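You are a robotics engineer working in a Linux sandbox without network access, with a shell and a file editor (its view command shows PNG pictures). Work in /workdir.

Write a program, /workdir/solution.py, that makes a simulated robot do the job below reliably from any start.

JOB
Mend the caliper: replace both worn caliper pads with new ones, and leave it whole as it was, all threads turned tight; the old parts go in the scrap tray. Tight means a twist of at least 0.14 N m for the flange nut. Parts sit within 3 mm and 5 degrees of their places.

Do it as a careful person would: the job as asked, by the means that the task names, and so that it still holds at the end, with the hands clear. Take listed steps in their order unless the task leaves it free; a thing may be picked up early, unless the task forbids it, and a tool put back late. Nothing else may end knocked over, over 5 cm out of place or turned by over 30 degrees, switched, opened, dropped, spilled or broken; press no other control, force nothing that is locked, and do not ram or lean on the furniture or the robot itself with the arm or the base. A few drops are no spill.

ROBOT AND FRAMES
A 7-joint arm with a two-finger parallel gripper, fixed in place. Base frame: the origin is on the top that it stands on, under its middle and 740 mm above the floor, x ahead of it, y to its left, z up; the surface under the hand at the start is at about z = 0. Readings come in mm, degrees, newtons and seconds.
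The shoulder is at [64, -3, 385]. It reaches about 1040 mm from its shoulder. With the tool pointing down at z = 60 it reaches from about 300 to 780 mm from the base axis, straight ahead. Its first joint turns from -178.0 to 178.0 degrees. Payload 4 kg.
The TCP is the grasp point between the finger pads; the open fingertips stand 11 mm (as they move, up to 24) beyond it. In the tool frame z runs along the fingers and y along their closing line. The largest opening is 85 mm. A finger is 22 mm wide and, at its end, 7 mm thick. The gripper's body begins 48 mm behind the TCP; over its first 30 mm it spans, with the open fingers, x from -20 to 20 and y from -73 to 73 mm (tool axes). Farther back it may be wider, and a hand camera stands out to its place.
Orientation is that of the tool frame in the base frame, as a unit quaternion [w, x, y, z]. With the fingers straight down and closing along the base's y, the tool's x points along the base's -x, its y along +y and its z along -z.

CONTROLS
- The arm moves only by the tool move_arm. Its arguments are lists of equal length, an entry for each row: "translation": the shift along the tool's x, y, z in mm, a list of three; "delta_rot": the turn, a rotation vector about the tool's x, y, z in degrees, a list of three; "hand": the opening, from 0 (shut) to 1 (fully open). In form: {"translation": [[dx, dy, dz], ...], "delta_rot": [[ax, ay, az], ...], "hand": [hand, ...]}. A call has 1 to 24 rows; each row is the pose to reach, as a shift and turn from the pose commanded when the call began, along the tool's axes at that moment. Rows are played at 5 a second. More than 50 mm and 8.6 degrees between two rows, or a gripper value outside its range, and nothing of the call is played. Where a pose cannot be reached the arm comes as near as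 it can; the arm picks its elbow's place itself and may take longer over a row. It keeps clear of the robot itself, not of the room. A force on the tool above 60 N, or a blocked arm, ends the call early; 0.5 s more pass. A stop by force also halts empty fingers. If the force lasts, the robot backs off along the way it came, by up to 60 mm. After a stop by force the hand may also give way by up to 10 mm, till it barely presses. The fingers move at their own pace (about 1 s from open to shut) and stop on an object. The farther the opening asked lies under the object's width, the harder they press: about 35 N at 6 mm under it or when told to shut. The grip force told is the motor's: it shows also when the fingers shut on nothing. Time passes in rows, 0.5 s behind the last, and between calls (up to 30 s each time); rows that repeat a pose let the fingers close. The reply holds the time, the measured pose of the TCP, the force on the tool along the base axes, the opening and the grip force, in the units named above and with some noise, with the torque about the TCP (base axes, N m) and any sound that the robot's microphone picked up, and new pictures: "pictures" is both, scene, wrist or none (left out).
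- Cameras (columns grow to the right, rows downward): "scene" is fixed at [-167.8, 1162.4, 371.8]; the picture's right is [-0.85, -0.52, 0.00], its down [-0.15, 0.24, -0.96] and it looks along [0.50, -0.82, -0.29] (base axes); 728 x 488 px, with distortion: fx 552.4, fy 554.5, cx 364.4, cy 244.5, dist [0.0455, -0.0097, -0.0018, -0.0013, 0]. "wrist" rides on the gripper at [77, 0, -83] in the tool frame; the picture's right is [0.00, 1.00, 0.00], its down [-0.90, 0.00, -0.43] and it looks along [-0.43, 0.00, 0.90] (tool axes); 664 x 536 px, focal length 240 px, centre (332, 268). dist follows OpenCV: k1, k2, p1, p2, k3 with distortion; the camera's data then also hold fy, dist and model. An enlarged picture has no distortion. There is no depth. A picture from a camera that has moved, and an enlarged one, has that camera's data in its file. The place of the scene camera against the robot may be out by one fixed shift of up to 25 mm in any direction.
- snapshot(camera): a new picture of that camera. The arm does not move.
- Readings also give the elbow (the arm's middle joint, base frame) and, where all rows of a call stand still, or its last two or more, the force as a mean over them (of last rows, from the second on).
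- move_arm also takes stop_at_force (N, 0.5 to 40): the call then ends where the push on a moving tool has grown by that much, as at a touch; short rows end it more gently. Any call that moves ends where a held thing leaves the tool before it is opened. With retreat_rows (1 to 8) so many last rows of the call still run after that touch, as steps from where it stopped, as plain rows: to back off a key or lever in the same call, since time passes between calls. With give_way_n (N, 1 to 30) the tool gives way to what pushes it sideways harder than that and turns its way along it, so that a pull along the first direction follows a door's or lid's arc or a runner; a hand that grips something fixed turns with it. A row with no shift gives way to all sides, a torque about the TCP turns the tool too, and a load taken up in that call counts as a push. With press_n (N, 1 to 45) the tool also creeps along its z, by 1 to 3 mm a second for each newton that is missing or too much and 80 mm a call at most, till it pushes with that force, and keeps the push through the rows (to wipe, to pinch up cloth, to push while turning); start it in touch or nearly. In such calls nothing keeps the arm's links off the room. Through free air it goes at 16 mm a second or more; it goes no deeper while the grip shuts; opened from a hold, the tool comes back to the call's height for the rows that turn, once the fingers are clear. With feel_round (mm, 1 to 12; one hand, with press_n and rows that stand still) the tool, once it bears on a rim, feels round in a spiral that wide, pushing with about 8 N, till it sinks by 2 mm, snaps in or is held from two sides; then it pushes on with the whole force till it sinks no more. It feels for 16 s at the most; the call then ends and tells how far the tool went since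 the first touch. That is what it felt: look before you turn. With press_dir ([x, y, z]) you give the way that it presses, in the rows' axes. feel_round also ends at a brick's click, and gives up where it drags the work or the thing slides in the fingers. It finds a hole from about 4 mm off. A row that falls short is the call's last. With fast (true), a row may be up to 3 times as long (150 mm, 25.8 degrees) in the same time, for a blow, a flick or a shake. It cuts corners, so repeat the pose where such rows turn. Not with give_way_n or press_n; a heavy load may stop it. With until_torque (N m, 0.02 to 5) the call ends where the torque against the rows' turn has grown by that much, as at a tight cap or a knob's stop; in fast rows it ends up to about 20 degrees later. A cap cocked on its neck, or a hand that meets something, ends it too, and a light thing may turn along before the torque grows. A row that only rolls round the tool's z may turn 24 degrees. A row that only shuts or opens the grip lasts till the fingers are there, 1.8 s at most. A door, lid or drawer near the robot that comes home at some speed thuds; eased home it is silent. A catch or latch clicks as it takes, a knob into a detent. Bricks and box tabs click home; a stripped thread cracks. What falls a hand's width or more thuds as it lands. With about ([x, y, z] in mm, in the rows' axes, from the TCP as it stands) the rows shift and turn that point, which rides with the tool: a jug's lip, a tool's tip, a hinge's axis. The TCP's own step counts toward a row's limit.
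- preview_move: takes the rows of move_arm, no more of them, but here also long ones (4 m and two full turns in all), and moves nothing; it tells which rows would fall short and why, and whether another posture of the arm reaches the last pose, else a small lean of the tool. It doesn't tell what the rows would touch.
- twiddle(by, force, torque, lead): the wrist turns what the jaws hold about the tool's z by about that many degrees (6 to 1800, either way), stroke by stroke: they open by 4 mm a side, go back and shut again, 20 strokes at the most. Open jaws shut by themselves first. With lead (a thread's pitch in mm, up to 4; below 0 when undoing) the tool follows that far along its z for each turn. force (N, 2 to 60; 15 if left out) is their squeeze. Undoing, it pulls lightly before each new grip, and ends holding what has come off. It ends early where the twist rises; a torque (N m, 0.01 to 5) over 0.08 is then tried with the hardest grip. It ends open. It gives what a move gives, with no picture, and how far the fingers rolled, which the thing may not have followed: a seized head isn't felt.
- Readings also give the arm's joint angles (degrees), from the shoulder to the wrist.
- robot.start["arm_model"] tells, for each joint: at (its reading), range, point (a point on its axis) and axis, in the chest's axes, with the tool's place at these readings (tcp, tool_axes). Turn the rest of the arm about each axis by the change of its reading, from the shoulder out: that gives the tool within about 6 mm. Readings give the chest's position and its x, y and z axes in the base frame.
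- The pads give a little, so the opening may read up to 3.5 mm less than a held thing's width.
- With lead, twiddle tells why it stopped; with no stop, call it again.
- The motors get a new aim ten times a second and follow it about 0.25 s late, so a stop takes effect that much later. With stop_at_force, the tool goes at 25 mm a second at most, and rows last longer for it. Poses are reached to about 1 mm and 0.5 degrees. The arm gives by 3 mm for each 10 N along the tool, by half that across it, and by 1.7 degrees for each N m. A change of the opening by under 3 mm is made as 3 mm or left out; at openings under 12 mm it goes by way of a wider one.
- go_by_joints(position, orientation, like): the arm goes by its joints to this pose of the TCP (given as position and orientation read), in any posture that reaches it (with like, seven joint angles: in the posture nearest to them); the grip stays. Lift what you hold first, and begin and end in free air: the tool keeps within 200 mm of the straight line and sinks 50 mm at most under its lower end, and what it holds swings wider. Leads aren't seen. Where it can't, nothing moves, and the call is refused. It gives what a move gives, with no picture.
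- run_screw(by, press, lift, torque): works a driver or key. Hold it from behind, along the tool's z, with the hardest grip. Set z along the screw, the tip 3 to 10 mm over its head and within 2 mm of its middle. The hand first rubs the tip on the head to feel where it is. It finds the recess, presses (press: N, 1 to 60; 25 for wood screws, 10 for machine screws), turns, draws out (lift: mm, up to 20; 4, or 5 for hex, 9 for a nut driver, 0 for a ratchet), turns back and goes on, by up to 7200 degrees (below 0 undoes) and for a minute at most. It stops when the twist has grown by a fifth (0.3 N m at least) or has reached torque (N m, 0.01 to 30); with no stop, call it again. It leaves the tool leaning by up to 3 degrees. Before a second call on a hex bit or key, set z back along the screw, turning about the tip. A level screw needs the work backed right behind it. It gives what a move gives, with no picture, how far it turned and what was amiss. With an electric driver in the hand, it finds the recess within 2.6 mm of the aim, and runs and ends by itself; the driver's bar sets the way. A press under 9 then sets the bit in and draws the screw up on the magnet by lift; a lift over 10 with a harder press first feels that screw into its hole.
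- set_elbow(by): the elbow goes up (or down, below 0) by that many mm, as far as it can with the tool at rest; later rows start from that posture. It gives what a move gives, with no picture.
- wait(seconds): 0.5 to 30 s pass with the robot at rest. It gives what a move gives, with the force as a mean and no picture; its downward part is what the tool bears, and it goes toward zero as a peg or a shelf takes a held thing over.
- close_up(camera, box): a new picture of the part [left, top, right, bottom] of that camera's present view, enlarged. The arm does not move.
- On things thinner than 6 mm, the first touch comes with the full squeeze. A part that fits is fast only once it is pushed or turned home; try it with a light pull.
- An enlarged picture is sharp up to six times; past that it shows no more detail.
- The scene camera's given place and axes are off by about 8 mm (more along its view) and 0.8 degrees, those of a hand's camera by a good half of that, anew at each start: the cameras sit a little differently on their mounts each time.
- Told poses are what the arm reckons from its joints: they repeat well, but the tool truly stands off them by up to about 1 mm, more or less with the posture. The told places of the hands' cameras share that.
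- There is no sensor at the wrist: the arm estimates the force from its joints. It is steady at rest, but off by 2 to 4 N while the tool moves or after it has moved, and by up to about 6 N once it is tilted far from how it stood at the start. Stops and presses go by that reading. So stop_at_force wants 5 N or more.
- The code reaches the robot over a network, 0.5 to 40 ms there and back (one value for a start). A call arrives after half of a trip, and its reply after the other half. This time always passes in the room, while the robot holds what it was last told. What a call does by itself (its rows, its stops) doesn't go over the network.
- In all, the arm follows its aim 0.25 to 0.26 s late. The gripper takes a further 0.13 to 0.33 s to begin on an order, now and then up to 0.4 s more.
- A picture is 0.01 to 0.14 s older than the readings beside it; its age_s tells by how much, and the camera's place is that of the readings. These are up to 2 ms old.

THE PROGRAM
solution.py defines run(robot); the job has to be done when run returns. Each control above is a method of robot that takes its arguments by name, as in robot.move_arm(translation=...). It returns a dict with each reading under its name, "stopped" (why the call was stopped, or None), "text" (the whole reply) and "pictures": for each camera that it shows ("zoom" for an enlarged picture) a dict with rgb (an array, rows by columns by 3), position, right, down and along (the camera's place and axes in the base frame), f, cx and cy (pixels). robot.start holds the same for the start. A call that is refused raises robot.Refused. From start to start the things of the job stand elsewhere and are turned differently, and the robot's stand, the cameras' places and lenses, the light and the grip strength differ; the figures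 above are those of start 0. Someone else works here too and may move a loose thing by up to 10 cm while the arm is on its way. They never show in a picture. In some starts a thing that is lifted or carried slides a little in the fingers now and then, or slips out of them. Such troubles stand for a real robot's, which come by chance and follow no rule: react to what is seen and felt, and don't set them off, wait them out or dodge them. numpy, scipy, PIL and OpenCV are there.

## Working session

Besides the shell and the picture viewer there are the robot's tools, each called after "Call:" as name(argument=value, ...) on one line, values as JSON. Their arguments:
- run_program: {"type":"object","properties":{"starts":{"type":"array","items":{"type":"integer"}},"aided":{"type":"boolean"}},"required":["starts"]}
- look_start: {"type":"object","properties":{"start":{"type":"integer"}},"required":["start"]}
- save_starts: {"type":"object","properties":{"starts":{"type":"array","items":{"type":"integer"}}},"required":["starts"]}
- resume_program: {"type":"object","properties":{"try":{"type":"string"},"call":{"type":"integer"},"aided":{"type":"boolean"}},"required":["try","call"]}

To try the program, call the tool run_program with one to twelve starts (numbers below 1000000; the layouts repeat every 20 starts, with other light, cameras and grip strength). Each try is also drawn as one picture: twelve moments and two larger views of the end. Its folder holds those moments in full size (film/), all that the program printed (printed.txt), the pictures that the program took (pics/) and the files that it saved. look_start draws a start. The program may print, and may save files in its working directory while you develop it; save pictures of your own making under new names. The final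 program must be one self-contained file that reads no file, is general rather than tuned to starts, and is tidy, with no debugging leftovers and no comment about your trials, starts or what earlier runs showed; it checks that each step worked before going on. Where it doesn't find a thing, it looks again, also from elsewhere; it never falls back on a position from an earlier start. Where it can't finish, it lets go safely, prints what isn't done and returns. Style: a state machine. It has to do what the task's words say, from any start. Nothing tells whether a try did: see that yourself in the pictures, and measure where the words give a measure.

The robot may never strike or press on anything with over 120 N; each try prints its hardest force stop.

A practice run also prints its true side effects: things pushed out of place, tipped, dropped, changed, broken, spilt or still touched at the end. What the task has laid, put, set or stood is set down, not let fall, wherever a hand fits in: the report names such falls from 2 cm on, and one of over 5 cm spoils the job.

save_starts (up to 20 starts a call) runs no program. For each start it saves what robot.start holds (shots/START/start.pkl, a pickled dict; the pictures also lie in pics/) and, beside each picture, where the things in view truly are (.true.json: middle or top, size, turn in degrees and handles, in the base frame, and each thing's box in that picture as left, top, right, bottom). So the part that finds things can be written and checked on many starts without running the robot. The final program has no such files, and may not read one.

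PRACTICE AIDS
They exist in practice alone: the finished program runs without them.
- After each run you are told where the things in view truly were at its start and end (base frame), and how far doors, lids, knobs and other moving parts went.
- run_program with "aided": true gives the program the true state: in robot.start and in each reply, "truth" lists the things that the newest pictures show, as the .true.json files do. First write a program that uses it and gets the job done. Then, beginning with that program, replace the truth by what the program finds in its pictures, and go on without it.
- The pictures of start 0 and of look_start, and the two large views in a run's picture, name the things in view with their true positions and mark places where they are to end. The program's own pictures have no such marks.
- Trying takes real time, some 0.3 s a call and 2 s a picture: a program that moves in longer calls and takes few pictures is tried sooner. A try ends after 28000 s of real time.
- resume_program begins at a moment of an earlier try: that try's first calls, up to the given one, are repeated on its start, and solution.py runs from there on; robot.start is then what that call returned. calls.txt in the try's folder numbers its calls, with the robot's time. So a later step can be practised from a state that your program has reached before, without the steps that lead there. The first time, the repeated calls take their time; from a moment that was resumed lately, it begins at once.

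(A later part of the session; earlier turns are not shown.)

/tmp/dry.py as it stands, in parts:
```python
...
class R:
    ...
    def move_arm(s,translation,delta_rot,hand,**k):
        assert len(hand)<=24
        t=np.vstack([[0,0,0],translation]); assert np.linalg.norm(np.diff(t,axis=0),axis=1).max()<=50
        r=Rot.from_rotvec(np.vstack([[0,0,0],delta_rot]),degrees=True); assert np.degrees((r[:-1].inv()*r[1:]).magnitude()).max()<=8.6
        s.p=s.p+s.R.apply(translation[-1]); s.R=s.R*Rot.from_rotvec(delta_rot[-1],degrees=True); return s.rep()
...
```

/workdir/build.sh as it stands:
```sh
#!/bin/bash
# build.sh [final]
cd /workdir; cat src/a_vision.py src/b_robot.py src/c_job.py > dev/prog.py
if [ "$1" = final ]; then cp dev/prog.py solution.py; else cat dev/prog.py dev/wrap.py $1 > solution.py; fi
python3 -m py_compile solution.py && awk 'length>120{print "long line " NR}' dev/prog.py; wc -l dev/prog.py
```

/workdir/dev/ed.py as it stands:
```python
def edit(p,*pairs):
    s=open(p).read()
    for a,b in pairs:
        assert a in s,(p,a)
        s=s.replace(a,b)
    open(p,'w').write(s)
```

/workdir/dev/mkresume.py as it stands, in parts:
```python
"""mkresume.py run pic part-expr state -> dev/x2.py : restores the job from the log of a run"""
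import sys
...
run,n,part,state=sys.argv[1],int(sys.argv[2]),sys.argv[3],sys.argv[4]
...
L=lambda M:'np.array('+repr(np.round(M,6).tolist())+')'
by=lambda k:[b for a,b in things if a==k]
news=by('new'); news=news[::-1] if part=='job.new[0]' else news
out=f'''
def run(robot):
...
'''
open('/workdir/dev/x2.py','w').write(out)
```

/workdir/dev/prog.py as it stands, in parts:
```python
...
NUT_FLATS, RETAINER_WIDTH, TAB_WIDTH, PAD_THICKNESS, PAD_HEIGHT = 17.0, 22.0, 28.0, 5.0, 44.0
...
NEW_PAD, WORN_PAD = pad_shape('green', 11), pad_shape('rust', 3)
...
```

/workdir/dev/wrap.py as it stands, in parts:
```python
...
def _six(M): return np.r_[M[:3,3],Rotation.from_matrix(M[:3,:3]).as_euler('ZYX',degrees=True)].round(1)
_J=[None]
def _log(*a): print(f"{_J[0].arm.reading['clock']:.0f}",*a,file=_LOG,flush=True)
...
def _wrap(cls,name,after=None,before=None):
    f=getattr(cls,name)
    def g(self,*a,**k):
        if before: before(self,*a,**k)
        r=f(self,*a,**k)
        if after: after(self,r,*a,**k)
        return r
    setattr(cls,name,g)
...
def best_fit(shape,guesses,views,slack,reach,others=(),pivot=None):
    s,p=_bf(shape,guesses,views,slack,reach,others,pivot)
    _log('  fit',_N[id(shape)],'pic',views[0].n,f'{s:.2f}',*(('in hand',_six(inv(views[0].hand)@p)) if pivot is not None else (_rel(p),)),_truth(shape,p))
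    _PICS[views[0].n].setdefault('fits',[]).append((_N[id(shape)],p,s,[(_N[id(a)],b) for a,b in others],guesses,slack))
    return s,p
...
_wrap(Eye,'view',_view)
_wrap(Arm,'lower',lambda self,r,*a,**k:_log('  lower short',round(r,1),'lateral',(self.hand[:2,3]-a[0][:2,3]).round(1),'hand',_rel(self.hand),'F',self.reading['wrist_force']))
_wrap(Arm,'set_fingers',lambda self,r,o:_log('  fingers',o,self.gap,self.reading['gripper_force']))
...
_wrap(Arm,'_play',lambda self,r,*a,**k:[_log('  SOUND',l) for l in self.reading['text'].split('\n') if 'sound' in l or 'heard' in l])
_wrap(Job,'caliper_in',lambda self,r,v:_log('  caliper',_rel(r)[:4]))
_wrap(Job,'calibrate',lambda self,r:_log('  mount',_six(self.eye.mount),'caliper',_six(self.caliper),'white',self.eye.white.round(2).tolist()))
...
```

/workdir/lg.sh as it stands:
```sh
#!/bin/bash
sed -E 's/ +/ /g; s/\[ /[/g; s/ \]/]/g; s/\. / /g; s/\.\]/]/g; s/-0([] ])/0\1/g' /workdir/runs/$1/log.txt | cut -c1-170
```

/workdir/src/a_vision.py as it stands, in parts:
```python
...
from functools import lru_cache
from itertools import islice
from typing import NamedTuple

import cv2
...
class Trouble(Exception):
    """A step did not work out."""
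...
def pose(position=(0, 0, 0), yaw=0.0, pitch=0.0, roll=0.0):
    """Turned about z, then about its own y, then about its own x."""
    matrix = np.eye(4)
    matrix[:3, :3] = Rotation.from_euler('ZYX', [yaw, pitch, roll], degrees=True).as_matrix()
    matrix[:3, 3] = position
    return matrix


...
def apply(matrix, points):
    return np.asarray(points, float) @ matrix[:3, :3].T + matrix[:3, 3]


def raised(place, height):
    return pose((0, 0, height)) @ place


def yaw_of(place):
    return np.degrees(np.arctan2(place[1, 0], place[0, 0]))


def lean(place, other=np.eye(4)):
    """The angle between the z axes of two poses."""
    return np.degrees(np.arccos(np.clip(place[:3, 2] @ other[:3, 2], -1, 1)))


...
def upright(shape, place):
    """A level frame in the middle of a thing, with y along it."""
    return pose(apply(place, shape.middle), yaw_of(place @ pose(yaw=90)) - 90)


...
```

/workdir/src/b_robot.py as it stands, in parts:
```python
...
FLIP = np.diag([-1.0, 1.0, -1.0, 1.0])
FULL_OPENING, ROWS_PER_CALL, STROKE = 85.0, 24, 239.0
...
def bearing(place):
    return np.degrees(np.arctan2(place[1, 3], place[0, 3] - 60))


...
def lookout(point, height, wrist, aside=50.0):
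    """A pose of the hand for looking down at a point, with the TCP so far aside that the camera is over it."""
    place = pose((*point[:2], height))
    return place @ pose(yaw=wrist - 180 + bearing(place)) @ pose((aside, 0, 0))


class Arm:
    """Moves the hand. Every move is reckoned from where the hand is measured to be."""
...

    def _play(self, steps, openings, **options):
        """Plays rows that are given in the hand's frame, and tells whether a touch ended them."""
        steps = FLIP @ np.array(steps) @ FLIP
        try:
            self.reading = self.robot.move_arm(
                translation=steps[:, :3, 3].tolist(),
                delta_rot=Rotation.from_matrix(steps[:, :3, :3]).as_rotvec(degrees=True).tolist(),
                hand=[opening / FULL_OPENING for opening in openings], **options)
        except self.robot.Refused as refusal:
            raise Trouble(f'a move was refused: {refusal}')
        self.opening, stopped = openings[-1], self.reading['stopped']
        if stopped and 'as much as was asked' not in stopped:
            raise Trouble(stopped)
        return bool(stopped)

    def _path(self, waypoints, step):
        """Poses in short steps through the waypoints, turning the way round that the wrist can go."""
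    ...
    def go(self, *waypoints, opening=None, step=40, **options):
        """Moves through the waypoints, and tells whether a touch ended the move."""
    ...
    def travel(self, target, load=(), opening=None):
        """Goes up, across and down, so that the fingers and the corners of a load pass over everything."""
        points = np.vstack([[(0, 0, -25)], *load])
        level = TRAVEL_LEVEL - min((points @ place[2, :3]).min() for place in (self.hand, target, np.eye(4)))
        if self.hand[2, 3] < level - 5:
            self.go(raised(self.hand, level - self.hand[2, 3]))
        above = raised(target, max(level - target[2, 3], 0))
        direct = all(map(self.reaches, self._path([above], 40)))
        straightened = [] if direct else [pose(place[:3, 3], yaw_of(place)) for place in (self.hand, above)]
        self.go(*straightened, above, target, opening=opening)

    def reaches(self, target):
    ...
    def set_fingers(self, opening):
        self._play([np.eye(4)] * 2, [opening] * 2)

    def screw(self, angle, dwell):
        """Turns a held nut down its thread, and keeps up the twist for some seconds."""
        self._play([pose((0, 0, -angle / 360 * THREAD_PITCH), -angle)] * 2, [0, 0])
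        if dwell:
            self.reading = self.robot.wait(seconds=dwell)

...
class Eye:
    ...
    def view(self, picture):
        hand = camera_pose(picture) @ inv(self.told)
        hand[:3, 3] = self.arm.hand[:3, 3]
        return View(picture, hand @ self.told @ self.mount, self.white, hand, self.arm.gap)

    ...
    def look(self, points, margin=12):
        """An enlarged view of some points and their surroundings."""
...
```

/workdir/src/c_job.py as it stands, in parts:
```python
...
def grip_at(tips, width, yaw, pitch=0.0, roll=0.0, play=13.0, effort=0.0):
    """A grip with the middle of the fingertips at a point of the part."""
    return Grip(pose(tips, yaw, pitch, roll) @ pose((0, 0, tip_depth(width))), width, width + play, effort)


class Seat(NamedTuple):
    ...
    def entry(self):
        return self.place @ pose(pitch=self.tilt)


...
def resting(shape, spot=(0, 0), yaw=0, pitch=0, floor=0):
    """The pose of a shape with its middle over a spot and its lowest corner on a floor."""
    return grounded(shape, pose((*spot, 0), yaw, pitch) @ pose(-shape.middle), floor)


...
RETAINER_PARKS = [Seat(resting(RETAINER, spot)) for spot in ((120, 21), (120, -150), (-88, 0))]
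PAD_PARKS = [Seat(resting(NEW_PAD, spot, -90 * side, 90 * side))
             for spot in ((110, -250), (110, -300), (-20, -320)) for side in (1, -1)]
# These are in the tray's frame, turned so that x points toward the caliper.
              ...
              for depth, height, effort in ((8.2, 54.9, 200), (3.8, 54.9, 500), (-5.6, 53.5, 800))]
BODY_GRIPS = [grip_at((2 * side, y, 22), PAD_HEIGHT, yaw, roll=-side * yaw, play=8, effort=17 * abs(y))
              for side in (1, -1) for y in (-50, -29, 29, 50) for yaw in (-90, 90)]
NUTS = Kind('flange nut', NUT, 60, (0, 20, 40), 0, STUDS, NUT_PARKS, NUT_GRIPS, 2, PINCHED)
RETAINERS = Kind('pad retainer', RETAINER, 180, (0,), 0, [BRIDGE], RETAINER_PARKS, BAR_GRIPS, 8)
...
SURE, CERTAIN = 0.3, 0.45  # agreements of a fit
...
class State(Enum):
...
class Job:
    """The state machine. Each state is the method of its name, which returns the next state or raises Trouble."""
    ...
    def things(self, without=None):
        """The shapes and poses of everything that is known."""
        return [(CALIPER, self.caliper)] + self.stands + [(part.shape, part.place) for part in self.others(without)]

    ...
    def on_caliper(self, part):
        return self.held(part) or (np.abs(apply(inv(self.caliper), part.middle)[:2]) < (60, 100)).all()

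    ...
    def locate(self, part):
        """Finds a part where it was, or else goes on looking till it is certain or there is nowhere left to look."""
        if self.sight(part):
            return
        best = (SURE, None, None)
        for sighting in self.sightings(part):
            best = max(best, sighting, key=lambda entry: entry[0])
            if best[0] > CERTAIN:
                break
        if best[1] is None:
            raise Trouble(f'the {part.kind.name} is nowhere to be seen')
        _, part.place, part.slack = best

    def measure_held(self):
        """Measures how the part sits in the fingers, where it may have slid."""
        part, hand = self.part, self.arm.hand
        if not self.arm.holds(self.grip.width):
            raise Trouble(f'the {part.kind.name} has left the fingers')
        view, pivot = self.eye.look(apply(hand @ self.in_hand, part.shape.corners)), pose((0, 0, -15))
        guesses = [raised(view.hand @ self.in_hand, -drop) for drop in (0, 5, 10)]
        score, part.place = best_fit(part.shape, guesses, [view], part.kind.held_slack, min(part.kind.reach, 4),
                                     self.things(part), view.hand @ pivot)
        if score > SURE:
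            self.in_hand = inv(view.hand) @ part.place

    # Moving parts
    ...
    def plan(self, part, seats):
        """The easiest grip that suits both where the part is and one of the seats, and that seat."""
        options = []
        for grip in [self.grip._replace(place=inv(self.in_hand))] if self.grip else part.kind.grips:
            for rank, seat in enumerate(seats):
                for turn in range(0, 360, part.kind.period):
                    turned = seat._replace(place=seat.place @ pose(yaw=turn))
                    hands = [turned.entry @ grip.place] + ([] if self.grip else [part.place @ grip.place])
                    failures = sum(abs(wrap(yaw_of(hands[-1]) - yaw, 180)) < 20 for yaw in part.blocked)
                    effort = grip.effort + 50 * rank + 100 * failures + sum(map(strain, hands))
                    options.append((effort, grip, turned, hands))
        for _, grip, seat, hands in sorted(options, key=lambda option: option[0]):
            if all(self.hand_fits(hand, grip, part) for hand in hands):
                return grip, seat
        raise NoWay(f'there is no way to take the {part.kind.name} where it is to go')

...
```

Call:
resume_program(try="024_start44", call=185, aided=true)

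```text
start 44: the program ran to its end; ended at 556 s after 115 calls; force stops 0; side effects: none; picture: runs/027_start44/film.png
truly, at the start (base frame, mm): pad retainer middle [225.0, 530.0, 92.0], turned -90.0 degrees; new caliper pad middle [185.0, 300.0, 45.0], turned -90.0 degrees; new caliper pad middle [260.0, 300.0, 45.0], turned -90.0 degrees; flange nut middle [225.0, 600.0, 104.0], turned -90.0 degrees; flange nut middle [225.0, 460.0, 104.0], turned -90.0 degrees; worn caliper pad middle [206.0, 530.0, 73.0], turned -90.0 degrees; worn caliper pad middle [244.0, 530.0, 73.0], turned 90.0 degrees; scrap top [225.0, 780.0, 16.0], turned -90.0 degrees
truly, at the end (base frame, mm): pad retainer middle [345.0, 551.0, 19.0], turned -90.0 degrees; new caliper pad middle [337.0, 229.0, 20.0], turned 180.0 degrees; new caliper pad middle [210.0, 531.0, 73.0], turned -90.0 degrees; flange nut middle [338.0, 381.0, 18.0], turned 30.0 degrees; flange nut middle [337.0, 430.0, 18.0], turned 30.0 degrees; worn caliper pad middle [224.0, 822.0, 20.0], turned -180.0 degrees; worn caliper pad middle [225.0, 748.0, 20.0], turned 0.0 degrees; scrap top [225.0, 780.0, 16.0], turned -90.0 degrees; blue shorts middle [245.0, 26.0, 33.0], its own corners (two of the hem, then the upper outer ends) [[237.0, -26.0, 1.0], [354.0, -21.0, 1.0], [368.0, 87.0, 3.0], [219.0, 114.0, 3.0]], the middle of its top edge [324.0, 43.0, 1.0], 18% lying open
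INSTALL: the arm fell short of a pose
INSTALL: the arm fell short of a pose
INSTALL: the arm fell short of a pose
INSTALL: the arm fell short of a pose
INSTALL: the arm fell short of a pose
INSTALL: the arm fell short of a pose
INSTALL: the arm fell short of a pose
INSTALL: the arm fell short of a pose
INSTALL: the arm fell short of a pose
INSTALL: the arm fell short of a pose
INSTALL: the arm fell short of a pose
INSTALL: the arm fell short of a pose
INSTALL: the arm fell short of a pose
INSTALL: the arm fell short of a pose
Not done: install (new pad), install (pad retainer), install (flange nut), install (flange nut)
clock 556.4
```

```bash
cd /workdir; ./lg.sh 027_start44 | sed -n '19,42p'; ls runs/027_start44; sed -n '225,240p' runs/027_start44/calls.txt
```

```text
449 fit new pic 12 0.75 [-20.1 0.5 27.7 0.6 -0.1 0] err [0.3 -0.7 -0.4] tilt 0
449 == INSTALL
449 == PARK
451 fit new pic 13 0.53 [-36.9 -232.4 36.6 -179.2 56.9 -179.3] err [-0.2 -0.9 -1] tilt 122
458 lower short -0.3 lateral [0.1 0.2] hand [-7.3 -282.2 41.4 -90.3 -0.3 -33.2] F [2.5, -1.8, -0.8]
460 fingers 0 44.1 22.7
467 fit new pic 14 0.69 in hand [-49.9 -22.3 -24.5 -0.1 84.1 -90.3] err [0.3 0.1 -0.8] tilt 90
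472 lower short 4.2 lateral [0.4 0.8] hand [58.2 -288.3 36.9 179.9 6 0.1] F [0.6, -2.5, -0.5]
478 fit new pic 15 0.66 in hand [-48.9 -22.3 -30.6 -0.3 76.6 -90.5] err [-0.2 -0.4 -0.2] tilt 91
483 lower short -0.4 lateral [1.7 0] hand [57 -289 31.6 179.5 14.1 -0.1] F [3.3, -1.7, -1.1]
484 fingers 52.0 52.5 0.0
487 fit new pic 16 0.66 [111.9 -267.5 13.5 -120.1 90 -30.1] err [-0.1 0.2 -0.1] tilt 90
487 == INSTALL
494 !! INSTALL: the arm fell short of a pose
494 == RECOVER
496 fingers 52.7 52.7 0.0
498 fit new pic 17 0.64 [111.9 -266.9 13.5 -110.3 90 -20.2] err [-0.1 0.7 -0.1] tilt 90
498 == INSTALL
500 !! INSTALL: the arm fell short of a pose
500 == RECOVER
501 fingers 52.7 52.7 0.1
503 fit new pic 18 0.59 [111.8 -267.3 13.5 -100.6 90 -10.6] err [-0.2 0.4 -0.1] tilt 90
503 == INSTALL
505 !! INSTALL: the arm fell short of a pose
calls.txt
film
film.png
log.txt
pics
pics.pkl
printed.txt
solution.py
225 461.0 s move_arm
226 462.3 s move_arm
227 467.2 s move_arm
228 467.2 s close_up
229 469.1 s move_arm
230 470.1 s move_arm
231 471.2 s move_arm
232 472.4 s move_arm
233 473.4 s move_arm
234 475.6 s move_arm
235 477.5 s move_arm
236 477.5 s close_up
237 479.4 s move_arm
238 480.4 s move_arm
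239 481.5 s move_arm
240 483.1 s move_arm
```

```bash
cd /workdir/dev; python3 - <<'EOF'
from ed import edit
edit('mkresume.py',("by=lambda k:[b for a,b in things if a==k]\n","by=lambda k:[b for a,b in things if a==k]\nif by('stand'): first=dict(enumerate(by('stand')))\n"),
("open('/workdir/dev/x2.py','w').write(out)","""if len(sys.argv)>5: out+=f'''
def _stop(self):
    if {sys.argv[5]}: return State.DONE
    return _choose(self)
_choose=Job.choose; Job.choose=_stop
'''
open('/workdir/dev/x2.py','w').write(out)"""))
edit('wrap.py',("_wrap(Job,'caliper_in'","""_go=Arm.go
def _go2(self,*w,**k):
    try: return _go(self,*w,**k)
    except Trouble:
        _log('  go failed: at',_six(self.hand),'aim',[_six(x) for x in w],self.reading['joint angles'],self.reading['text'][:200].replace('\\n',' ')); raise
Arm.go=_go2
_wrap(Job,'caliper_in'"""))
EOF
python3 mkresume.py 027_start44 16 'job.new[0]' CHOOSE 'self.troubles>1 or all(map(self.fitted,self.new))'; cd ..; ./build.sh dev/x2.py;  sed -n '241,250p' runs/027_start44/calls.txt
```

```text
1305 dev/prog.py
241 484.4 s move_arm
242 485.7 s move_arm
243 486.7 s move_arm
244 486.7 s close_up
245 488.9 s move_arm
246 494.3 s move_arm
247 495.6 s move_arm
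248 497.5 s move_arm
249 497.5 s close_up
250 499.7 s move_arm
```

Call:
resume_program(try="027_start44", call=244, aided=true)

```text
start 44: the program ran to its end; ended at 503 s after 11 calls; force stops 0; side effects: none; picture: runs/028_start44/film.png
truly, at the start (base frame, mm): pad retainer middle [225.0, 530.0, 92.0], turned -90.0 degrees; new caliper pad middle [185.0, 300.0, 45.0], turned -90.0 degrees; new caliper pad middle [260.0, 300.0, 45.0], turned -90.0 degrees; flange nut middle [225.0, 600.0, 104.0], turned -90.0 degrees; flange nut middle [225.0, 460.0, 104.0], turned -90.0 degrees; worn caliper pad middle [206.0, 530.0, 73.0], turned -90.0 degrees; worn caliper pad middle [244.0, 530.0, 73.0], turned 90.0 degrees; scrap top [225.0, 780.0, 16.0], turned -90.0 degrees
truly, at the end (base frame, mm): pad retainer middle [345.0, 551.0, 19.0], turned -90.0 degrees; new caliper pad middle [332.0, 229.0, 20.0], turned 180.0 degrees; new caliper pad middle [210.0, 530.0, 73.0], turned -90.0 degrees; flange nut middle [338.0, 381.0, 18.0], turned 30.0 degrees; flange nut middle [337.0, 430.0, 18.0], turned 30.0 degrees; worn caliper pad middle [224.0, 822.0, 20.0], turned -180.0 degrees; worn caliper pad middle [225.0, 748.0, 20.0], turned 0.0 degrees; scrap top [225.0, 780.0, 16.0], turned -90.0 degrees; blue shorts middle [245.0, 26.0, 33.0], its own corners (two of the hem, then the upper outer ends) [[237.0, -26.0, 1.0], [354.0, -21.0, 1.0], [368.0, 87.0, 3.0], [219.0, 114.0, 3.0]], the middle of its top edge [324.0, 43.0, 1.0], 18% lying open; brake caliper middle [225.0, 530.0, 63.0], turned -90.0 degrees; caliper board middle [255.0, 530.0, 13.0], turned -90.0 degrees; caliper leaflet middle [529.0, 534.0, 133.0], turned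 -89.0 degrees
INSTALL: a move was refused: row 1 steps farther than a row can; nothing moved
INSTALL: the arm fell short of a pose
clock 502.7
```

```bash
cd /workdir; cat runs/028_start44/log.txt | cut -c1-600
```

```text
486 == INSTALL
494   go failed: at [336.7 189.4 164.1 -89.9  35.6   0.1] aim [array([280.8, 240.3, 165.3, 179.8,   0. ,   0. ]), array([337. , 189.6, 165. , -89.9,   0. ,   0. ]), array([337. , 189.6, 165. , -89.9,  48. ,   0. ]), array([337. , 189.6,  92.5, -89.9,  48. ,   0. ])] [-40.1, 105.1, -109.5, 137.2, -90.7, -78.7, 175.2] clock: 493.8 position: [336.7, 189.4, 164.1] orientation: [-0.216, 0.673, 0.674, 0.217] wrist_force: [0.8, -1.4, 0.9] ft_torque: [0.12, 0.13, 0.07] finger_gap: 40.7 gripper_force: 0.0 joint angles: [-
494 !! INSTALL: a move was refused: row 1 steps farther than a row can; nothing moved
494 == RECOVER
495   fingers 52.7 52.7 0.1
497   fit new pic 0 0.68 [ 107.5 -267.9   13.5 -100.3   90.   -10.1] err [ 0.4 -0.3 -0.1] tilt 90
497 == INSTALL
500   go failed: at [332.7 190.2 187.3 -90.2  43.   -0.1] aim [array([332.2, 189.2, 165. , -90.2,  48. ,   0. ]), array([332.2, 189.2,  92.5, -90.2,  48. ,   0. ])] [-27.7, 126.1, -141.4, 138.5, -93.4, -106.6, 175.6] clock: 499.5 position: [332.7, 190.2, 187.3] orientation: [-0.259, 0.659, 0.657, 0.259] wrist_force: [2.1, -1.1, 3.0] ft_torque: [-0.21, 0.08, 0.31] finger_gap: 40.7 gripper_force: 0.0 joint angles: [
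500 !! INSTALL: the arm fell short of a pose
500 == RECOVER
501   fingers 52.7 52.7 0.0
503   fit new pic 1 0.60 [ 107.5 -267.9   13.5  -93.1   90.    -2.9] err [ 0.4 -0.3 -0.1] tilt 90
```

```bash
cd /workdir/dev; python3 - <<'EOF'
from ed import edit
edit('../src/c_job.py',
("""BODY_GRIPS = [grip_at((2 * side, y, 22), PAD_HEIGHT, yaw, roll=-side * yaw, play=8, effort=17 * abs(y))
              for side in (1, -1) for y in (-50, -29, 29, 50) for yaw in (-90, 90)]
""","""BODY_GRIPS = [grip_at((2 * side, y, 22), PAD_HEIGHT, yaw, roll=-side * yaw, play=play, effort=17 * abs(y))
              for side in (1, -1) for y, play in ((-48, 9), (-29, 6), (29, 6), (48, 9)) for yaw in (-90, 90)]
"""),
("""PAD_PARKS = [Seat(resting(NEW_PAD, spot, -90 * side, 90 * side))
             for spot in ((110, -250), (110, -300), (-20, -320)) for side in (1, -1)]""",
"""PAD_PARKS = [Seat(resting(NEW_PAD, spot, 90 * side, 90 * side))
             for spot in ((112, -240), (112, -280), (112, -320)) for side in (1, -1)]"""))
edit('wrap.py',(",'F',self.reading['wrist_force']))",",'F',self.reading['wrist_force'],'q',np.round(self.reading['joint angles']).astype(int)))"))
EOF
python3 mkresume.py 024_start44 46 'job.new[0]' RECOVER 'self.troubles>3 or all(map(self.fitted,self.new))'; cd ..; ./build.sh dev/x2.py; cd dev; python3 t11.py
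```

```text
1305 dev/prog.py
(225, 430) toppled 0 g12 [  -7. -203.   43.   33.   35.]->[  83. -251.   33.    0.  144.] g3 [ 112. -200.   26.   48. -130.]->[ 32.  -0. 101.  42. -65.] 0.3s
(225, 430) toppled 1 g12 [  -7. -203.   43.   33.   35.]->[  83. -251.   33.    0.  144.] g3 [ 112. -200.   26.   48. -130.]->[-32.   0. 101.  42. 107.] 0.2s
(225, 430) toppled2 0 g13 [  68. -203.   43.   33. -134.]->[  83. -251.   33.    0.  -36.] g3 [ 112. -200.   26.   48. -130.]->[ 32.  -0. 101.  42. -65.] 0.2s
(225, 430) toppled2 1 g13 [  68. -203.   43.   33. -134.]->[  83. -251.   33.    0.  -36.] g3 [ 112. -200.   26.   48. -130.]->[-32.   0. 101.  42. 107.] 0.2s
(225, 430) back 0 None None 0.5s
(225, 430) back 1 None None 0.5s
(225, 430) back2 0 g20 [   2. -201.   36.    0.   36.]->[ 141. -251.   22.    0.  -30.] g7 [ 112. -202.   24.   48. -129.]->[ -1.   0.  99.  42. 111.] 0.2s
(225, 430) back2 1 g20 [   2. -201.   36.    0.   36.]->[ 141. -251.   22.    0.  -30.] g7 [ 112. -202.   24.   48. -129.]->[  1.  -0.  99.  42. -69.] 0.2s
(225, 430) flatback 0 None None 0.5s
(225, 430) flatback 1 None None 0.5s
(225, 430) top 0 g2 [ 59.   3.  95.  48. 122.]->[-28.   0. 101.  42. 108.] 0.0s
(225, 430) top2 0 g7 [-58.  -3.  98.  48. -71.]->[ -1.   0.  99.  42. 111.] 0.1s
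(275, 530) toppled 0 g12 [  -7. -203.   43.   33.   32.]->[  83. -251.   33.    0.  137.] g3 [ 112. -200.   26.   48. -135.]->[ 32.  -0. 101.  42. -65.] 0.2s
(275, 530) toppled 1 g12 [  -7. -203.   43.   33.   32.]->[  83. -251.   33.    0.  137.] g3 [ 112. -200.   26.   48. -135.]->[-32.   0. 101.  42. 109.] 0.2s
(275, 530) toppled2 0 g12 [  68. -203.   43.   33.   41.]->[  83. -251.   33.    0.  137.] g3 [ 112. -200.   26.   48. -135.]->[ 32.  -0. 101.  42. -65.] 0.2s
(275, 530) toppled2 1 g12 [  68. -203.   43.   33.   41.]->[  83. -251.   33.    0.  137.] g3 [ 112. -200.   26.   48. -135.]->[-32.   0. 101.  42. 109.] 0.2s
(275, 530) back 0 g20 [ -76. -201.   32.   13.   23.]->[ 141. -251.   22.    0.  -38.] g7 [ 112. -202.   24.   48. -135.]->[ -1.   0.  99.  42. 112.] 0.2s
(275, 530) back 1 g20 [ -76. -201.   32.   13.   23.]->[ 141. -251.   22.    0.  -38.] g7 [ 112. -202.   24.   48. -135.]->[  1.  -0.  99.  42. -68.] 0.2s
(275, 530) back2 0 g6 [ -49. -230.   29.   48.  -61.]->[  8.   0. 101.  42. 113.] 0.0s
(275, 530) back2 1 g6 [ -49. -230.   29.   48.  -61.]->[ -8.  -0. 101.  42. -69.] 0.0s
(275, 530) flatback 0 g6 [-129. -235.   15.   48.  -66.]->[  8.   0. 101.  42. 113.] 0.0s
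(275, 530) flatback 1 g6 [-129. -235.   15.   48.  -66.]->[ -8.  -0. 101.  42. -69.] 0.0s
(275, 530) top 0 g12 [  7.  28. 107.   0.  27.]->[  83. -251.   33.    0.  137.] g3 [ 112. -200.   26.   48. -135.]->[-32.   0. 101.  42. 109.] 0.3s
(275, 530) top2 0 g7 [-58.  -3.  98.  48. -68.]->[ -1.   0.  99.  42. 112.] 0.1s
```

Call:
resume_program(try="024_start44", call=185, aided=true)

```text
start 44: the program ran to its end; ended at 542 s after 94 calls; force stops 0; side effects: none; picture: runs/029_start44/film.png
truly, at the start (base frame, mm): pad retainer middle [225.0, 530.0, 92.0], turned -90.0 degrees; new caliper pad middle [185.0, 300.0, 45.0], turned -90.0 degrees; new caliper pad middle [260.0, 300.0, 45.0], turned -90.0 degrees; flange nut middle [225.0, 600.0, 104.0], turned -90.0 degrees; flange nut middle [225.0, 460.0, 104.0], turned -90.0 degrees; worn caliper pad middle [206.0, 530.0, 73.0], turned -90.0 degrees; worn caliper pad middle [244.0, 530.0, 73.0], turned 90.0 degrees; scrap top [225.0, 780.0, 16.0], turned -90.0 degrees
truly, at the end (base frame, mm): pad retainer middle [345.0, 551.0, 19.0], turned -90.0 degrees; new caliper pad middle [239.0, 530.0, 73.0], turned 90.0 degrees; new caliper pad middle [211.0, 531.0, 73.0], turned -90.0 degrees; flange nut middle [338.0, 381.0, 18.0], turned 30.0 degrees; flange nut middle [337.0, 430.0, 18.0], turned 30.0 degrees; worn caliper pad middle [224.0, 822.0, 20.0], turned -180.0 degrees; worn caliper pad middle [225.0, 748.0, 20.0], turned 0.0 degrees; scrap top [225.0, 780.0, 16.0], turned -90.0 degrees; brake caliper middle [225.0, 530.0, 63.0], turned -90.0 degrees; caliper board middle [255.0, 530.0, 13.0], turned -90.0 degrees; caliper leaflet middle [529.0, 534.0, 133.0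], turned -89.0 degrees; scrap tray middle [225.0, 780.0, 27.0], turned -90.0 degrees
clock 542.4
```

```bash
cd /workdir; ./lg.sh 029_start44 | tail -n +10
```

```text
419 fit new pic 8 0.73 [-37 -232 38.5 -178.8 57.4 -178.7] err [-0.1 -0.6 1.1] tilt 122
419 == INSTALL
425 fit new pic 9 0.70 [29.9 -229.4 0 0.1 0 0] err [0.4 0.2 0] tilt 0
430 lower short 0.0 lateral [0.3 -0.3] hand [30.2 -229.8 72.9 -89.8 0.2 0.2] F [0.7, -2.9, 0.6] q [65 42 11 124 -28 16 61]
432 fingers 0 4.8 21.1
437 fit new pic 10 0.67 in hand [0 -0.1 -73.7 90 0.1 0.3] err [-0.2 0.1 -1.1] tilt 0
437 caliper [-0.1 0.6 0 0.2]
445 lower short -1.0 lateral [0 -0.2] hand [-20.5 0.6 100.7 -89.8 0.2 0] F [1.2, -1.8, 1.4] q [87 53 22 85 -24 47 34]
446 fingers 18.0 18.1 0.0
448 fit new pic 12 0.74 [-20.5 0.5 27.4 0.3 -0.1 0] err [-0.1 -0.8 -0.7] tilt 0
448 == INSTALL
448 == PARK
451 fit new pic 13 0.53 [-36.9 -232.5 36.7 -179.4 56.8 -179.4] err [-0.3 -0.9 -1] tilt 122
457 lower short -0.3 lateral [0.8 0.4] hand [-6.7 -280 41.3 -89.8 -0.4 -33.3] F [4.2, -0.8, 0.3] q [43 56 8 112 -36 47 86]
459 fingers 0 44.1 22.6
467 fit new pic 14 0.78 in hand [-48 -22.1 -27.5 -0.1 80 -90.1] err [-0.2 -0.4 -0.5] tilt 90
471 lower short -0.5 lateral [0.4 0.5] hand [164.5 -250.5 31.7 -0.3 10.2 -0.5] F [-0.2, -1.5, -1.3] q [31 55 -8 100 2 34 142]
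472 fingers 53.0 53.5 0.0
474 fit new pic 15 0.76 [112.2 -272.5 13.5 106.7 90 16.6] err [0.2 0.1 -0.1] tilt 90
474 == INSTALL
486 fit new pic 16 0.58 [112.6 -272.2 13.5 105.8 90 15.7] err [0.6 0.4 -0.1] tilt 90
492 lower short -0.0 lateral [0.1 0.2] hand [112.6 -199.6 25.5 89.5 48.3 -0.7] F [1.8, -0.4, 1.0] q [50 83 -35 58 -132 -99 1]
493 fingers 0 27.9 22.7
503 fit new pic 17 0.22 in hand [-44.2 -0.1 -54.8 0.1 55.2 -0.1] err [14.2 -0.4 -6.9] tilt 35 <<<<
503 caliper [0.1 0.5 -0.3 0.1]
515 lower short 29.9 lateral [11.2 0.2] hand [43.8 0.7 130.1 179.8 -41.8 0] F [-0.4, -1.2, -2.4] q [33 89 -82 46 -137 -93 101]
519 fit new pic 19 0.27 in hand [-43.6 -0.1 -57.2 0.1 55.9 -0.1] err [9.2 0.2 -7.1] tilt 29 <<<<
519 caliper [-0.4 0.6 -0.4 0.1]
526 lower short 40.3 lateral [0.5 0.3] hand [32.7 0.9 140.3 -179.9 -42.5 -0.1] F [1.7, -1.5, 0.8] q [33 89 -83 48 -138 -93 100]
530 fit new pic 21 0.62 in hand [-16.2 -0.1 -76.3 0.1 15.1 -0.1] err [-0.4 -0.2 -0.8] tilt 27
530 caliper [-0.2 0.7 -0.1 0.1]
539 lower short -0.9 lateral [0 -0.4] hand [23.3 0.3 104.8 -179.9 -15.2 0.1] F [1.3, -0.4, -2.4] q [35 78 -73 71 -122 -75 81]
540 fingers 41.0 40.7 0.0
542 fit new pic 23 0.71 [19.7 0.8 27.7 -179.8 0.1 0] err [0.2 0.4 -0.4] tilt 0
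```

```bash
cd /workdir/dev; python3 - <<'EOF'
from ed import edit
edit('../src/b_robot.py',
("""        above = raised(target, max(level - target[2, 3], 0))
        direct = all(map(self.reaches, self._path([above], 40)))
        straightened = [] if direct else [pose(place[:3, 3], yaw_of(place)) for place in (self.hand, above)]
        self.go(*straightened, above, target, opening=opening)
""","""        if abs(self.reading['joint angles'][4]) > 110:
            self.unwind()
        waypoints = [raised(target, max(level - target[2, 3], 0)), target]
        if max(lean(self.hand), lean(target)) > 10 and norm((target - self.hand)[:2, 3]) > 20:
            midway = (self.hand + waypoints[0])[:3, 3] / 2
            waypoints[:0] = [pose(midway, yaw_of(place)) for place in (self.hand, target)]
        self.go(*waypoints, opening=opening)

    def unwind(self):
        \"\"\"Brings a wrist that has flipped over back to its usual posture, high above the bench.\"\"\"
        self.go(raised(self.hand, max(300 - self.hand[2, 3], 0)))
        swing = np.clip(bearing(self.hand), 35, 65)
        tool = lookout(apply(pose(yaw=swing), (400, 0, 0)), 330, 0, 0) @ FLIP
        orientation = np.roll(Rotation.from_matrix(tool[:3, :3]).as_quat(), 1)
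        self.call('go_by_joints', position=tool[:3, 3].tolist(), orientation=orientation.tolist(),
                  like=[float(swing), 15, 0, 100, 0, 65, 0])
"""),
("""        \"\"\"Goes up, across and down, so that the fingers and the corners of a load pass over everything.\"\"\"
""","""        \"\"\"Goes up, across and down, with the fingers and a load over everything. A leaning hand turns upright.\"\"\"
"""),
("""        try:
            self.reading = self.robot.move_arm(
                translation=steps[:, :3, 3].tolist(),
                delta_rot=Rotation.from_matrix(steps[:, :3, :3]).as_rotvec(degrees=True).tolist(),
                hand=[opening / FULL_OPENING for opening in openings], **options)
        except self.robot.Refused as refusal:
            raise Trouble(f'a move was refused: {refusal}')
        self.opening, stopped = openings[-1], self.reading['stopped']
        if stopped and 'as much as was asked' not in stopped:
            raise Trouble(stopped)
        return bool(stopped)
""","""        self.opening = openings[-1]
        return self.call('move_arm', translation=steps[:, :3, 3].tolist(),
                         delta_rot=Rotation.from_matrix(steps[:, :3, :3]).as_rotvec(degrees=True).tolist(),
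                         hand=[opening / FULL_OPENING for opening in openings], **options)
"""),
("""    def _play(self, steps, openings, **options):
        \"\"\"Plays rows that are given in the hand's frame, and tells whether a touch ended them.\"\"\"
""","""    def call(self, control, **arguments):
        \"\"\"Works a control of the robot, and tells whether a touch that was asked for ended it.\"\"\"
        try:
            self.reading = getattr(self.robot, control)(**arguments)
        except self.robot.Refused as refusal:
            raise Trouble(f'a move was refused: {refusal}')
        stopped = self.reading['stopped']
        if stopped and 'as much as was asked' not in stopped:
            raise Trouble(stopped)
        return bool(stopped)

    def _play(self, steps, openings, **options):
        \"\"\"Plays rows that are given in the hand's frame.\"\"\"
"""),
("""            self.reading = self.robot.wait(seconds=dwell)""","""            self.call('wait', seconds=dwell)"""))
edit('../src/c_job.py',
("""        view, pivot = self.eye.look(apply(hand @ self.in_hand, part.shape.corners)), pose((0, 0, -15))
        guesses = [raised(view.hand @ self.in_hand, -drop) for drop in (0, 5, 10)]
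        score, part.place = best_fit(part.shape, guesses, [view], part.kind.held_slack, min(part.kind.reach, 4),
                                     self.things(part), view.hand @ pivot)
        if score > SURE:
            self.in_hand = inv(view.hand) @ part.place
""","""        view = self.eye.look(apply(hand @ self.in_hand, part.shape.corners))
        pivot, best = view.hand @ pose((0, 0, -15)), (SURE, view.hand @ self.in_hand)
        for droop in (0, 20, -20, 40, -40):
            swung = pivot @ pose(pitch=droop) @ inv(pivot) @ view.hand @ self.in_hand
            guesses = [raised(swung, -drop) for drop in (0, 5, 10)]
            best = max(best, best_fit(part.shape, guesses, [view], part.kind.held_slack, min(part.kind.reach, 4),
                                      self.things(part), pivot), key=itemgetter(0))
            if best[0] > CERTAIN or part.kind is NUTS:
                break
        part.place, self.in_hand = best[1], inv(view.hand) @ best[1]
"""),
("key=lambda entry: entry[0]","key=itemgetter(0)"),("key=lambda option: option[0]","key=itemgetter(0)"))
edit('../src/a_vision.py',("from itertools import islice\n","from itertools import islice\nfrom operator import itemgetter\n"))
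edit('wrap.py',("_go=Arm.go\n","_wrap(Arm,'unwind',lambda self,r:_log('  !!unwound',self.reading['joint angles'],_six(self.hand)))\n_go=Arm.go\n"))
EOF
python3 mkresume.py 029_start44 23 'job.new[0]' CHOOSE 'self.troubles>2 or self.fitted(self.retainer)'; cd ..; ./build.sh dev/x2.py; tail -2 runs/029_start44/calls.txt; cd dev; python3 pv.py 029_start44:16,17,19,21
```

```text
1326 dev/prog.py
278 542.4 s move_arm
279 542.4 s close_up
```

View /tmp/m.png

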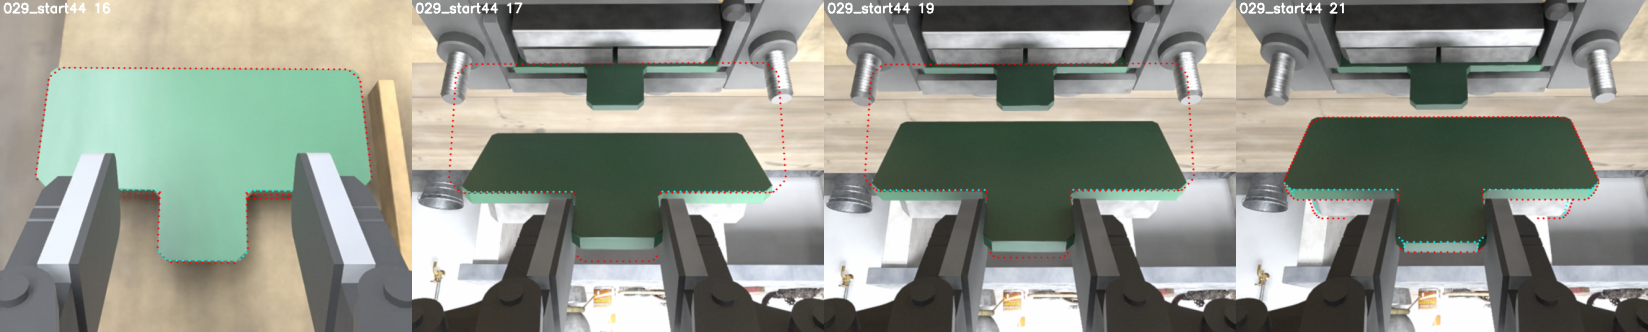

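Call:
resume_program(try="029_start44", call=279, aided=true)

```text
start 44: the program ran to its end; ended at 577 s after 22 calls; force stops 0; side effects: none; picture: runs/030_start44/film.png
truly, at the start (base frame, mm): pad retainer middle [225.0, 530.0, 92.0], turned -90.0 degrees; new caliper pad middle [185.0, 300.0, 45.0], turned -90.0 degrees; new caliper pad middle [260.0, 300.0, 45.0], turned -90.0 degrees; flange nut middle [225.0, 600.0, 104.0], turned -90.0 degrees; flange nut middle [225.0, 460.0, 104.0], turned -90.0 degrees; worn caliper pad middle [206.0, 530.0, 73.0], turned -90.0 degrees; worn caliper pad middle [244.0, 530.0, 73.0], turned 90.0 degrees; scrap top [225.0, 780.0, 16.0], turned -90.0 degrees
truly, at the end (base frame, mm): pad retainer middle [225.0, 530.0, 92.0], turned -90.0 degrees; new caliper pad middle [240.0, 530.0, 73.0], turned 90.0 degrees; new caliper pad middle [211.0, 531.0, 73.0], turned -90.0 degrees; flange nut middle [338.0, 381.0, 18.0], turned 30.0 degrees; flange nut middle [337.0, 431.0, 18.0], turned 30.0 degrees; worn caliper pad middle [224.0, 822.0, 20.0], turned -180.0 degrees; worn caliper pad middle [225.0, 748.0, 20.0], turned 0.0 degrees; scrap top [225.0, 780.0, 16.0], turned -90.0 degrees; brake caliper middle [225.0, 530.0, 63.0], turned -90.0 degrees; caliper board middle [255.0, 530.0, 13.0], turned -90.0 degrees; scrap tray middle [225.0, 780.0, 27.0], turned -90.0 degrees; caliper leaflet middle [529.0, 534.0, 133.0], turned -89.0 degrees
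clock 576.9
```

```bash
cd /workdir; ./lg.sh 030_start44; cd dev; python3 mkresume.py 024_start44 46 'job.new[0]' RECOVER 'self.troubles>3 or self.fitted(self.retainer)'; cd ..; ./build.sh dev/x2.py
```

```text
542 == INSTALL
553 !!unwound [67.1, 14.6, -7.2, 104.6, 1.8, 61.0, -1.6] [168.9 362.2 330 -106.6 -0.1 -0.2]
556 fit ret pic 0 0.60 [119.6 20.6 6 0.1 0 0] err [-0.4 -0.8 0] tilt 0
561 lower short 0.2 lateral [0.2 0.2] hand [119.8 49.7 31.7 -90.2 -0.1 -0.4] F [-0.6, 0.9, 0.4] q [61 69 -6 57 7 55 23]
563 fingers 0 22.1 22.9
567 fit ret pic 1 0.51 in hand [28.7 0.1 -25.8 90.3 0 0] err [0.7 -0.5 0.3] tilt 0
567 caliper [-0.3 0 0 0.1]
574 lower short -0.1 lateral [0.2 0.7] hand [-0.1 29.4 104.7 -90.2 -0.1 0.1] F [2.0, -2.0, -0.5] q [71 55 -6 75 6 50 12]
575 fingers 35.0 35.7 0.0
577 fit ret pic 3 0.51 [0.3 0.2 79 0 0 -0.1] err [0.3 -0.1 -0.1] tilt 0
1326 dev/prog.py
```

Call:
resume_program(try="024_start44", call=185, aided=true)

```text
start 44: the program ran to its end; ended at 561 s after 103 calls; force stops 0; side effects: none; picture: runs/031_start44/film.png
truly, at the start (base frame, mm): pad retainer middle [225.0, 530.0, 92.0], turned -90.0 degrees; new caliper pad middle [185.0, 300.0, 45.0], turned -90.0 degrees; new caliper pad middle [260.0, 300.0, 45.0], turned -90.0 degrees; flange nut middle [225.0, 600.0, 104.0], turned -90.0 degrees; flange nut middle [225.0, 460.0, 104.0], turned -90.0 degrees; worn caliper pad middle [206.0, 530.0, 73.0], turned -90.0 degrees; worn caliper pad middle [244.0, 530.0, 73.0], turned 90.0 degrees; scrap top [225.0, 780.0, 16.0], turned -90.0 degrees
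truly, at the end (base frame, mm): pad retainer middle [225.0, 531.0, 92.0], turned -90.0 degrees; new caliper pad middle [240.0, 531.0, 73.0], turned 90.0 degrees; new caliper pad middle [210.0, 531.0, 73.0], turned -90.0 degrees; flange nut middle [338.0, 381.0, 18.0], turned 30.0 degrees; flange nut middle [337.0, 430.0, 18.0], turned 30.0 degrees; worn caliper pad middle [224.0, 822.0, 20.0], turned -180.0 degrees; worn caliper pad middle [225.0, 748.0, 20.0], turned 0.0 degrees; scrap top [225.0, 780.0, 16.0], turned -90.0 degrees; brake caliper middle [225.0, 530.0, 63.0], turned -90.0 degrees; caliper board middle [255.0, 530.0, 13.0], turned -90.0 degrees; scrap tray middle [225.0, 780.0, 27.0], turned -90.0 degrees; caliper leaflet middle [529.0, 534.0, 133.0], turned -89.0 degrees
PARK: stopped in row 4: the held thing left the tool; the commanded pose is now the measured one
clock 561.4
```

```bash
cd /workdir; ./lg.sh 031_start44 | tail -n +19
```

```text
449 fit new pic 12 0.75 [-20.1 0.7 27.7 0.4 -0.1 0] err [0.4 -0.6 -0.4] tilt 0
449 == INSTALL
449 == PARK
452 fit new pic 13 0.54 [-37 -232.5 36.5 -179.4 56.9 -179.4] err [-0.4 -1 -1.1] tilt 122
459 lower short -0.2 lateral [-0.4 -0.1] hand [-8 -280.6 41.3 -89.7 -0.5 -33] F [3.0, -2.1, 2.9] q [42 56 6 113 -35 45 85]
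460 fingers 0 44.1 22.7
463 go failed: at [217.6 249.2 184 -89.9 -0.6 -32.7] aim [array([217.4, 249.5, 183.4, -89.7, -0.6, -33])] [45.0, 37.7, 10.5, 113.3, -27.7, 61.2, 75.1] clock: 463.0 positi
463 !! PARK: stopped in row 4: the held thing left the tool; the commanded pose is now the measured one
463 == RECOVER
465 fingers 26.7 27.3 0.1
466 fit new pic 14 0.59 [-38.5 -249.7 37.9 -167.6 57.3 -178.8] err [-1.1 0.6 -0.6] tilt 122
466 == INSTALL
466 == PARK
471 fit new pic 15 0.32 [-36.9 -254.4 37.9 -166.7 57.3 -178.8] err [0.4 -3.7 -0.6] tilt 122 <<<<
476 lower short 0.2 lateral [-0.2 0.7] hand [-14.6 -219.1 42.6 -77.7 -0.6 -32.8] F [2.1, -1.5, 1.7] q [50 58 3 101 -26 52 76]
478 fingers 0 44.1 22.5
486 fit new pic 16 0.74 in hand [27.6 -21.8 -20.6 178.6 82.7 88.3] err [0.4 0.1 -1.3] tilt 89
490 lower short -0.3 lateral [0.5 0.3] hand [82.6 -250.8 30.1 -0.5 -7.5 0.1] F [0.6, -3.3, 0.5] q [59 49 8 126 13 1 112]
492 fingers 50.0 49.6 0.0
494 fit new pic 17 0.67 [111.9 -273.2 13.5 175.9 90 85.9] err [-0.2 -0.6 -0.1] tilt 90
494 == INSTALL
506 fit new pic 18 0.55 [111.8 -272.8 13.5 166.7 90 76.6] err [-0.2 -0.1 -0.1] tilt 90
511 lower short -0.0 lateral [-0.3 0.3] hand [111.5 -200 25.5 90.1 47.9 0.1] F [1.9, 0.6, 1.5] q [87 90 62 61 -35 93 -127]
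513 fingers 0 27.9 22.9
523 fit new pic 19 0.61 in hand [-38.5 -0.1 -64.2 0 40.1 0] err [-0.7 0.5 -0.4] tilt 1
523 caliper [-0.5 0.5 0.2 0.1]
531 lower short -0.7 lateral [0.1 0.1] hand [32 0.7 101.4 180 -40.1 0.1] F [2.8, -1.8, -1.4] q [63 73 27 52 -54 94 -33]
532 fingers 41.0 40.7 0.1
535 fit new pic 21 0.71 [20.7 0.9 27.7 -179.8 0.2 0] err [0.1 -0.5 -0.4] tilt 0
535 == INSTALL
540 fit ret pic 22 0.72 [119.8 21.3 6 0.1 0 0] err [-0.2 -0.1 0] tilt 0
545 lower short -0.1 lateral [0 0.1] hand [119.8 50.3 31.4 -89.5 0.1 -0.1] F [1.5, -1.2, 3.2] q [72 70 22 58 -25 56 40]
547 fingers 0 22.1 22.4
551 fit ret pic 23 0.55 in hand [29.5 0.1 -24.7 90.1 0 -1.4] err [0.2 0.1 0.9] tilt 0
551 caliper [-0.2 0.3 0 0.1]
558 lower short -0.3 lateral [0.1 0.5] hand [-0.2 29.6 104.2 -90 1 0] F [1.9, -2.3, -2.3] q [85 55 22 78 -24 51 34]
559 fingers 35.0 35.7 0.1
561 fit ret pic 25 0.75 [-0.4 0.7 78.3 0 0 -0.2] err [-0.4 -0.7 -0.8] tilt 0
```

```bash
cd /workdir/dev; python3 - <<'EOF'
from ed import edit
edit('../src/c_job.py',
("""BODY_GRIPS = [grip_at((2 * side, y, 22), PAD_HEIGHT, yaw, roll=-side * yaw, play=play, effort=17 * abs(y))
              for side in (1, -1) for y, play in ((-48, 9), (-29, 6), (29, 6), (48, 9)) for yaw in (-90, 90)]
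""","""BODY_GRIPS = [grip_at((depth * side, y * end, 22), PAD_HEIGHT, yaw, roll=-side * yaw, play=play, effort=effort)
              for side in (1, -1) for end in (1, -1) for yaw in (-90, 90)
              for depth, y, play, effort in ((3, 29, 10, 500), (1, 29, 6, 700), (2, 48, 9, 1000))]
"""))
EOF
cat > x3.py <<'EOF'
MOST_TROUBLES=30
_pull=Arm.pull; _seen=set()
def _drop(self,height):
    job=_J[0]; key=(id(job.part),job.on_caliper(job.part))
    rng=np.random.default_rng(int(abs(self.reading['clock'])*10))
    if key in _seen: return _pull(self,height)
    _seen.add(key)
    if rng.random()<.4: return _pull(self,height)
    h=rng.uniform(8,30); _pull(self,h); self.set_fingers(self.gap+8); self.set_fingers(0)
    raise Trouble(f'INJECTED drop of {job.part.kind.name} from {h:.0f}')
Arm.pull=_drop
EOF
cd ..; ./build.sh dev/x3.py
```

```text
1327 dev/prog.py
```

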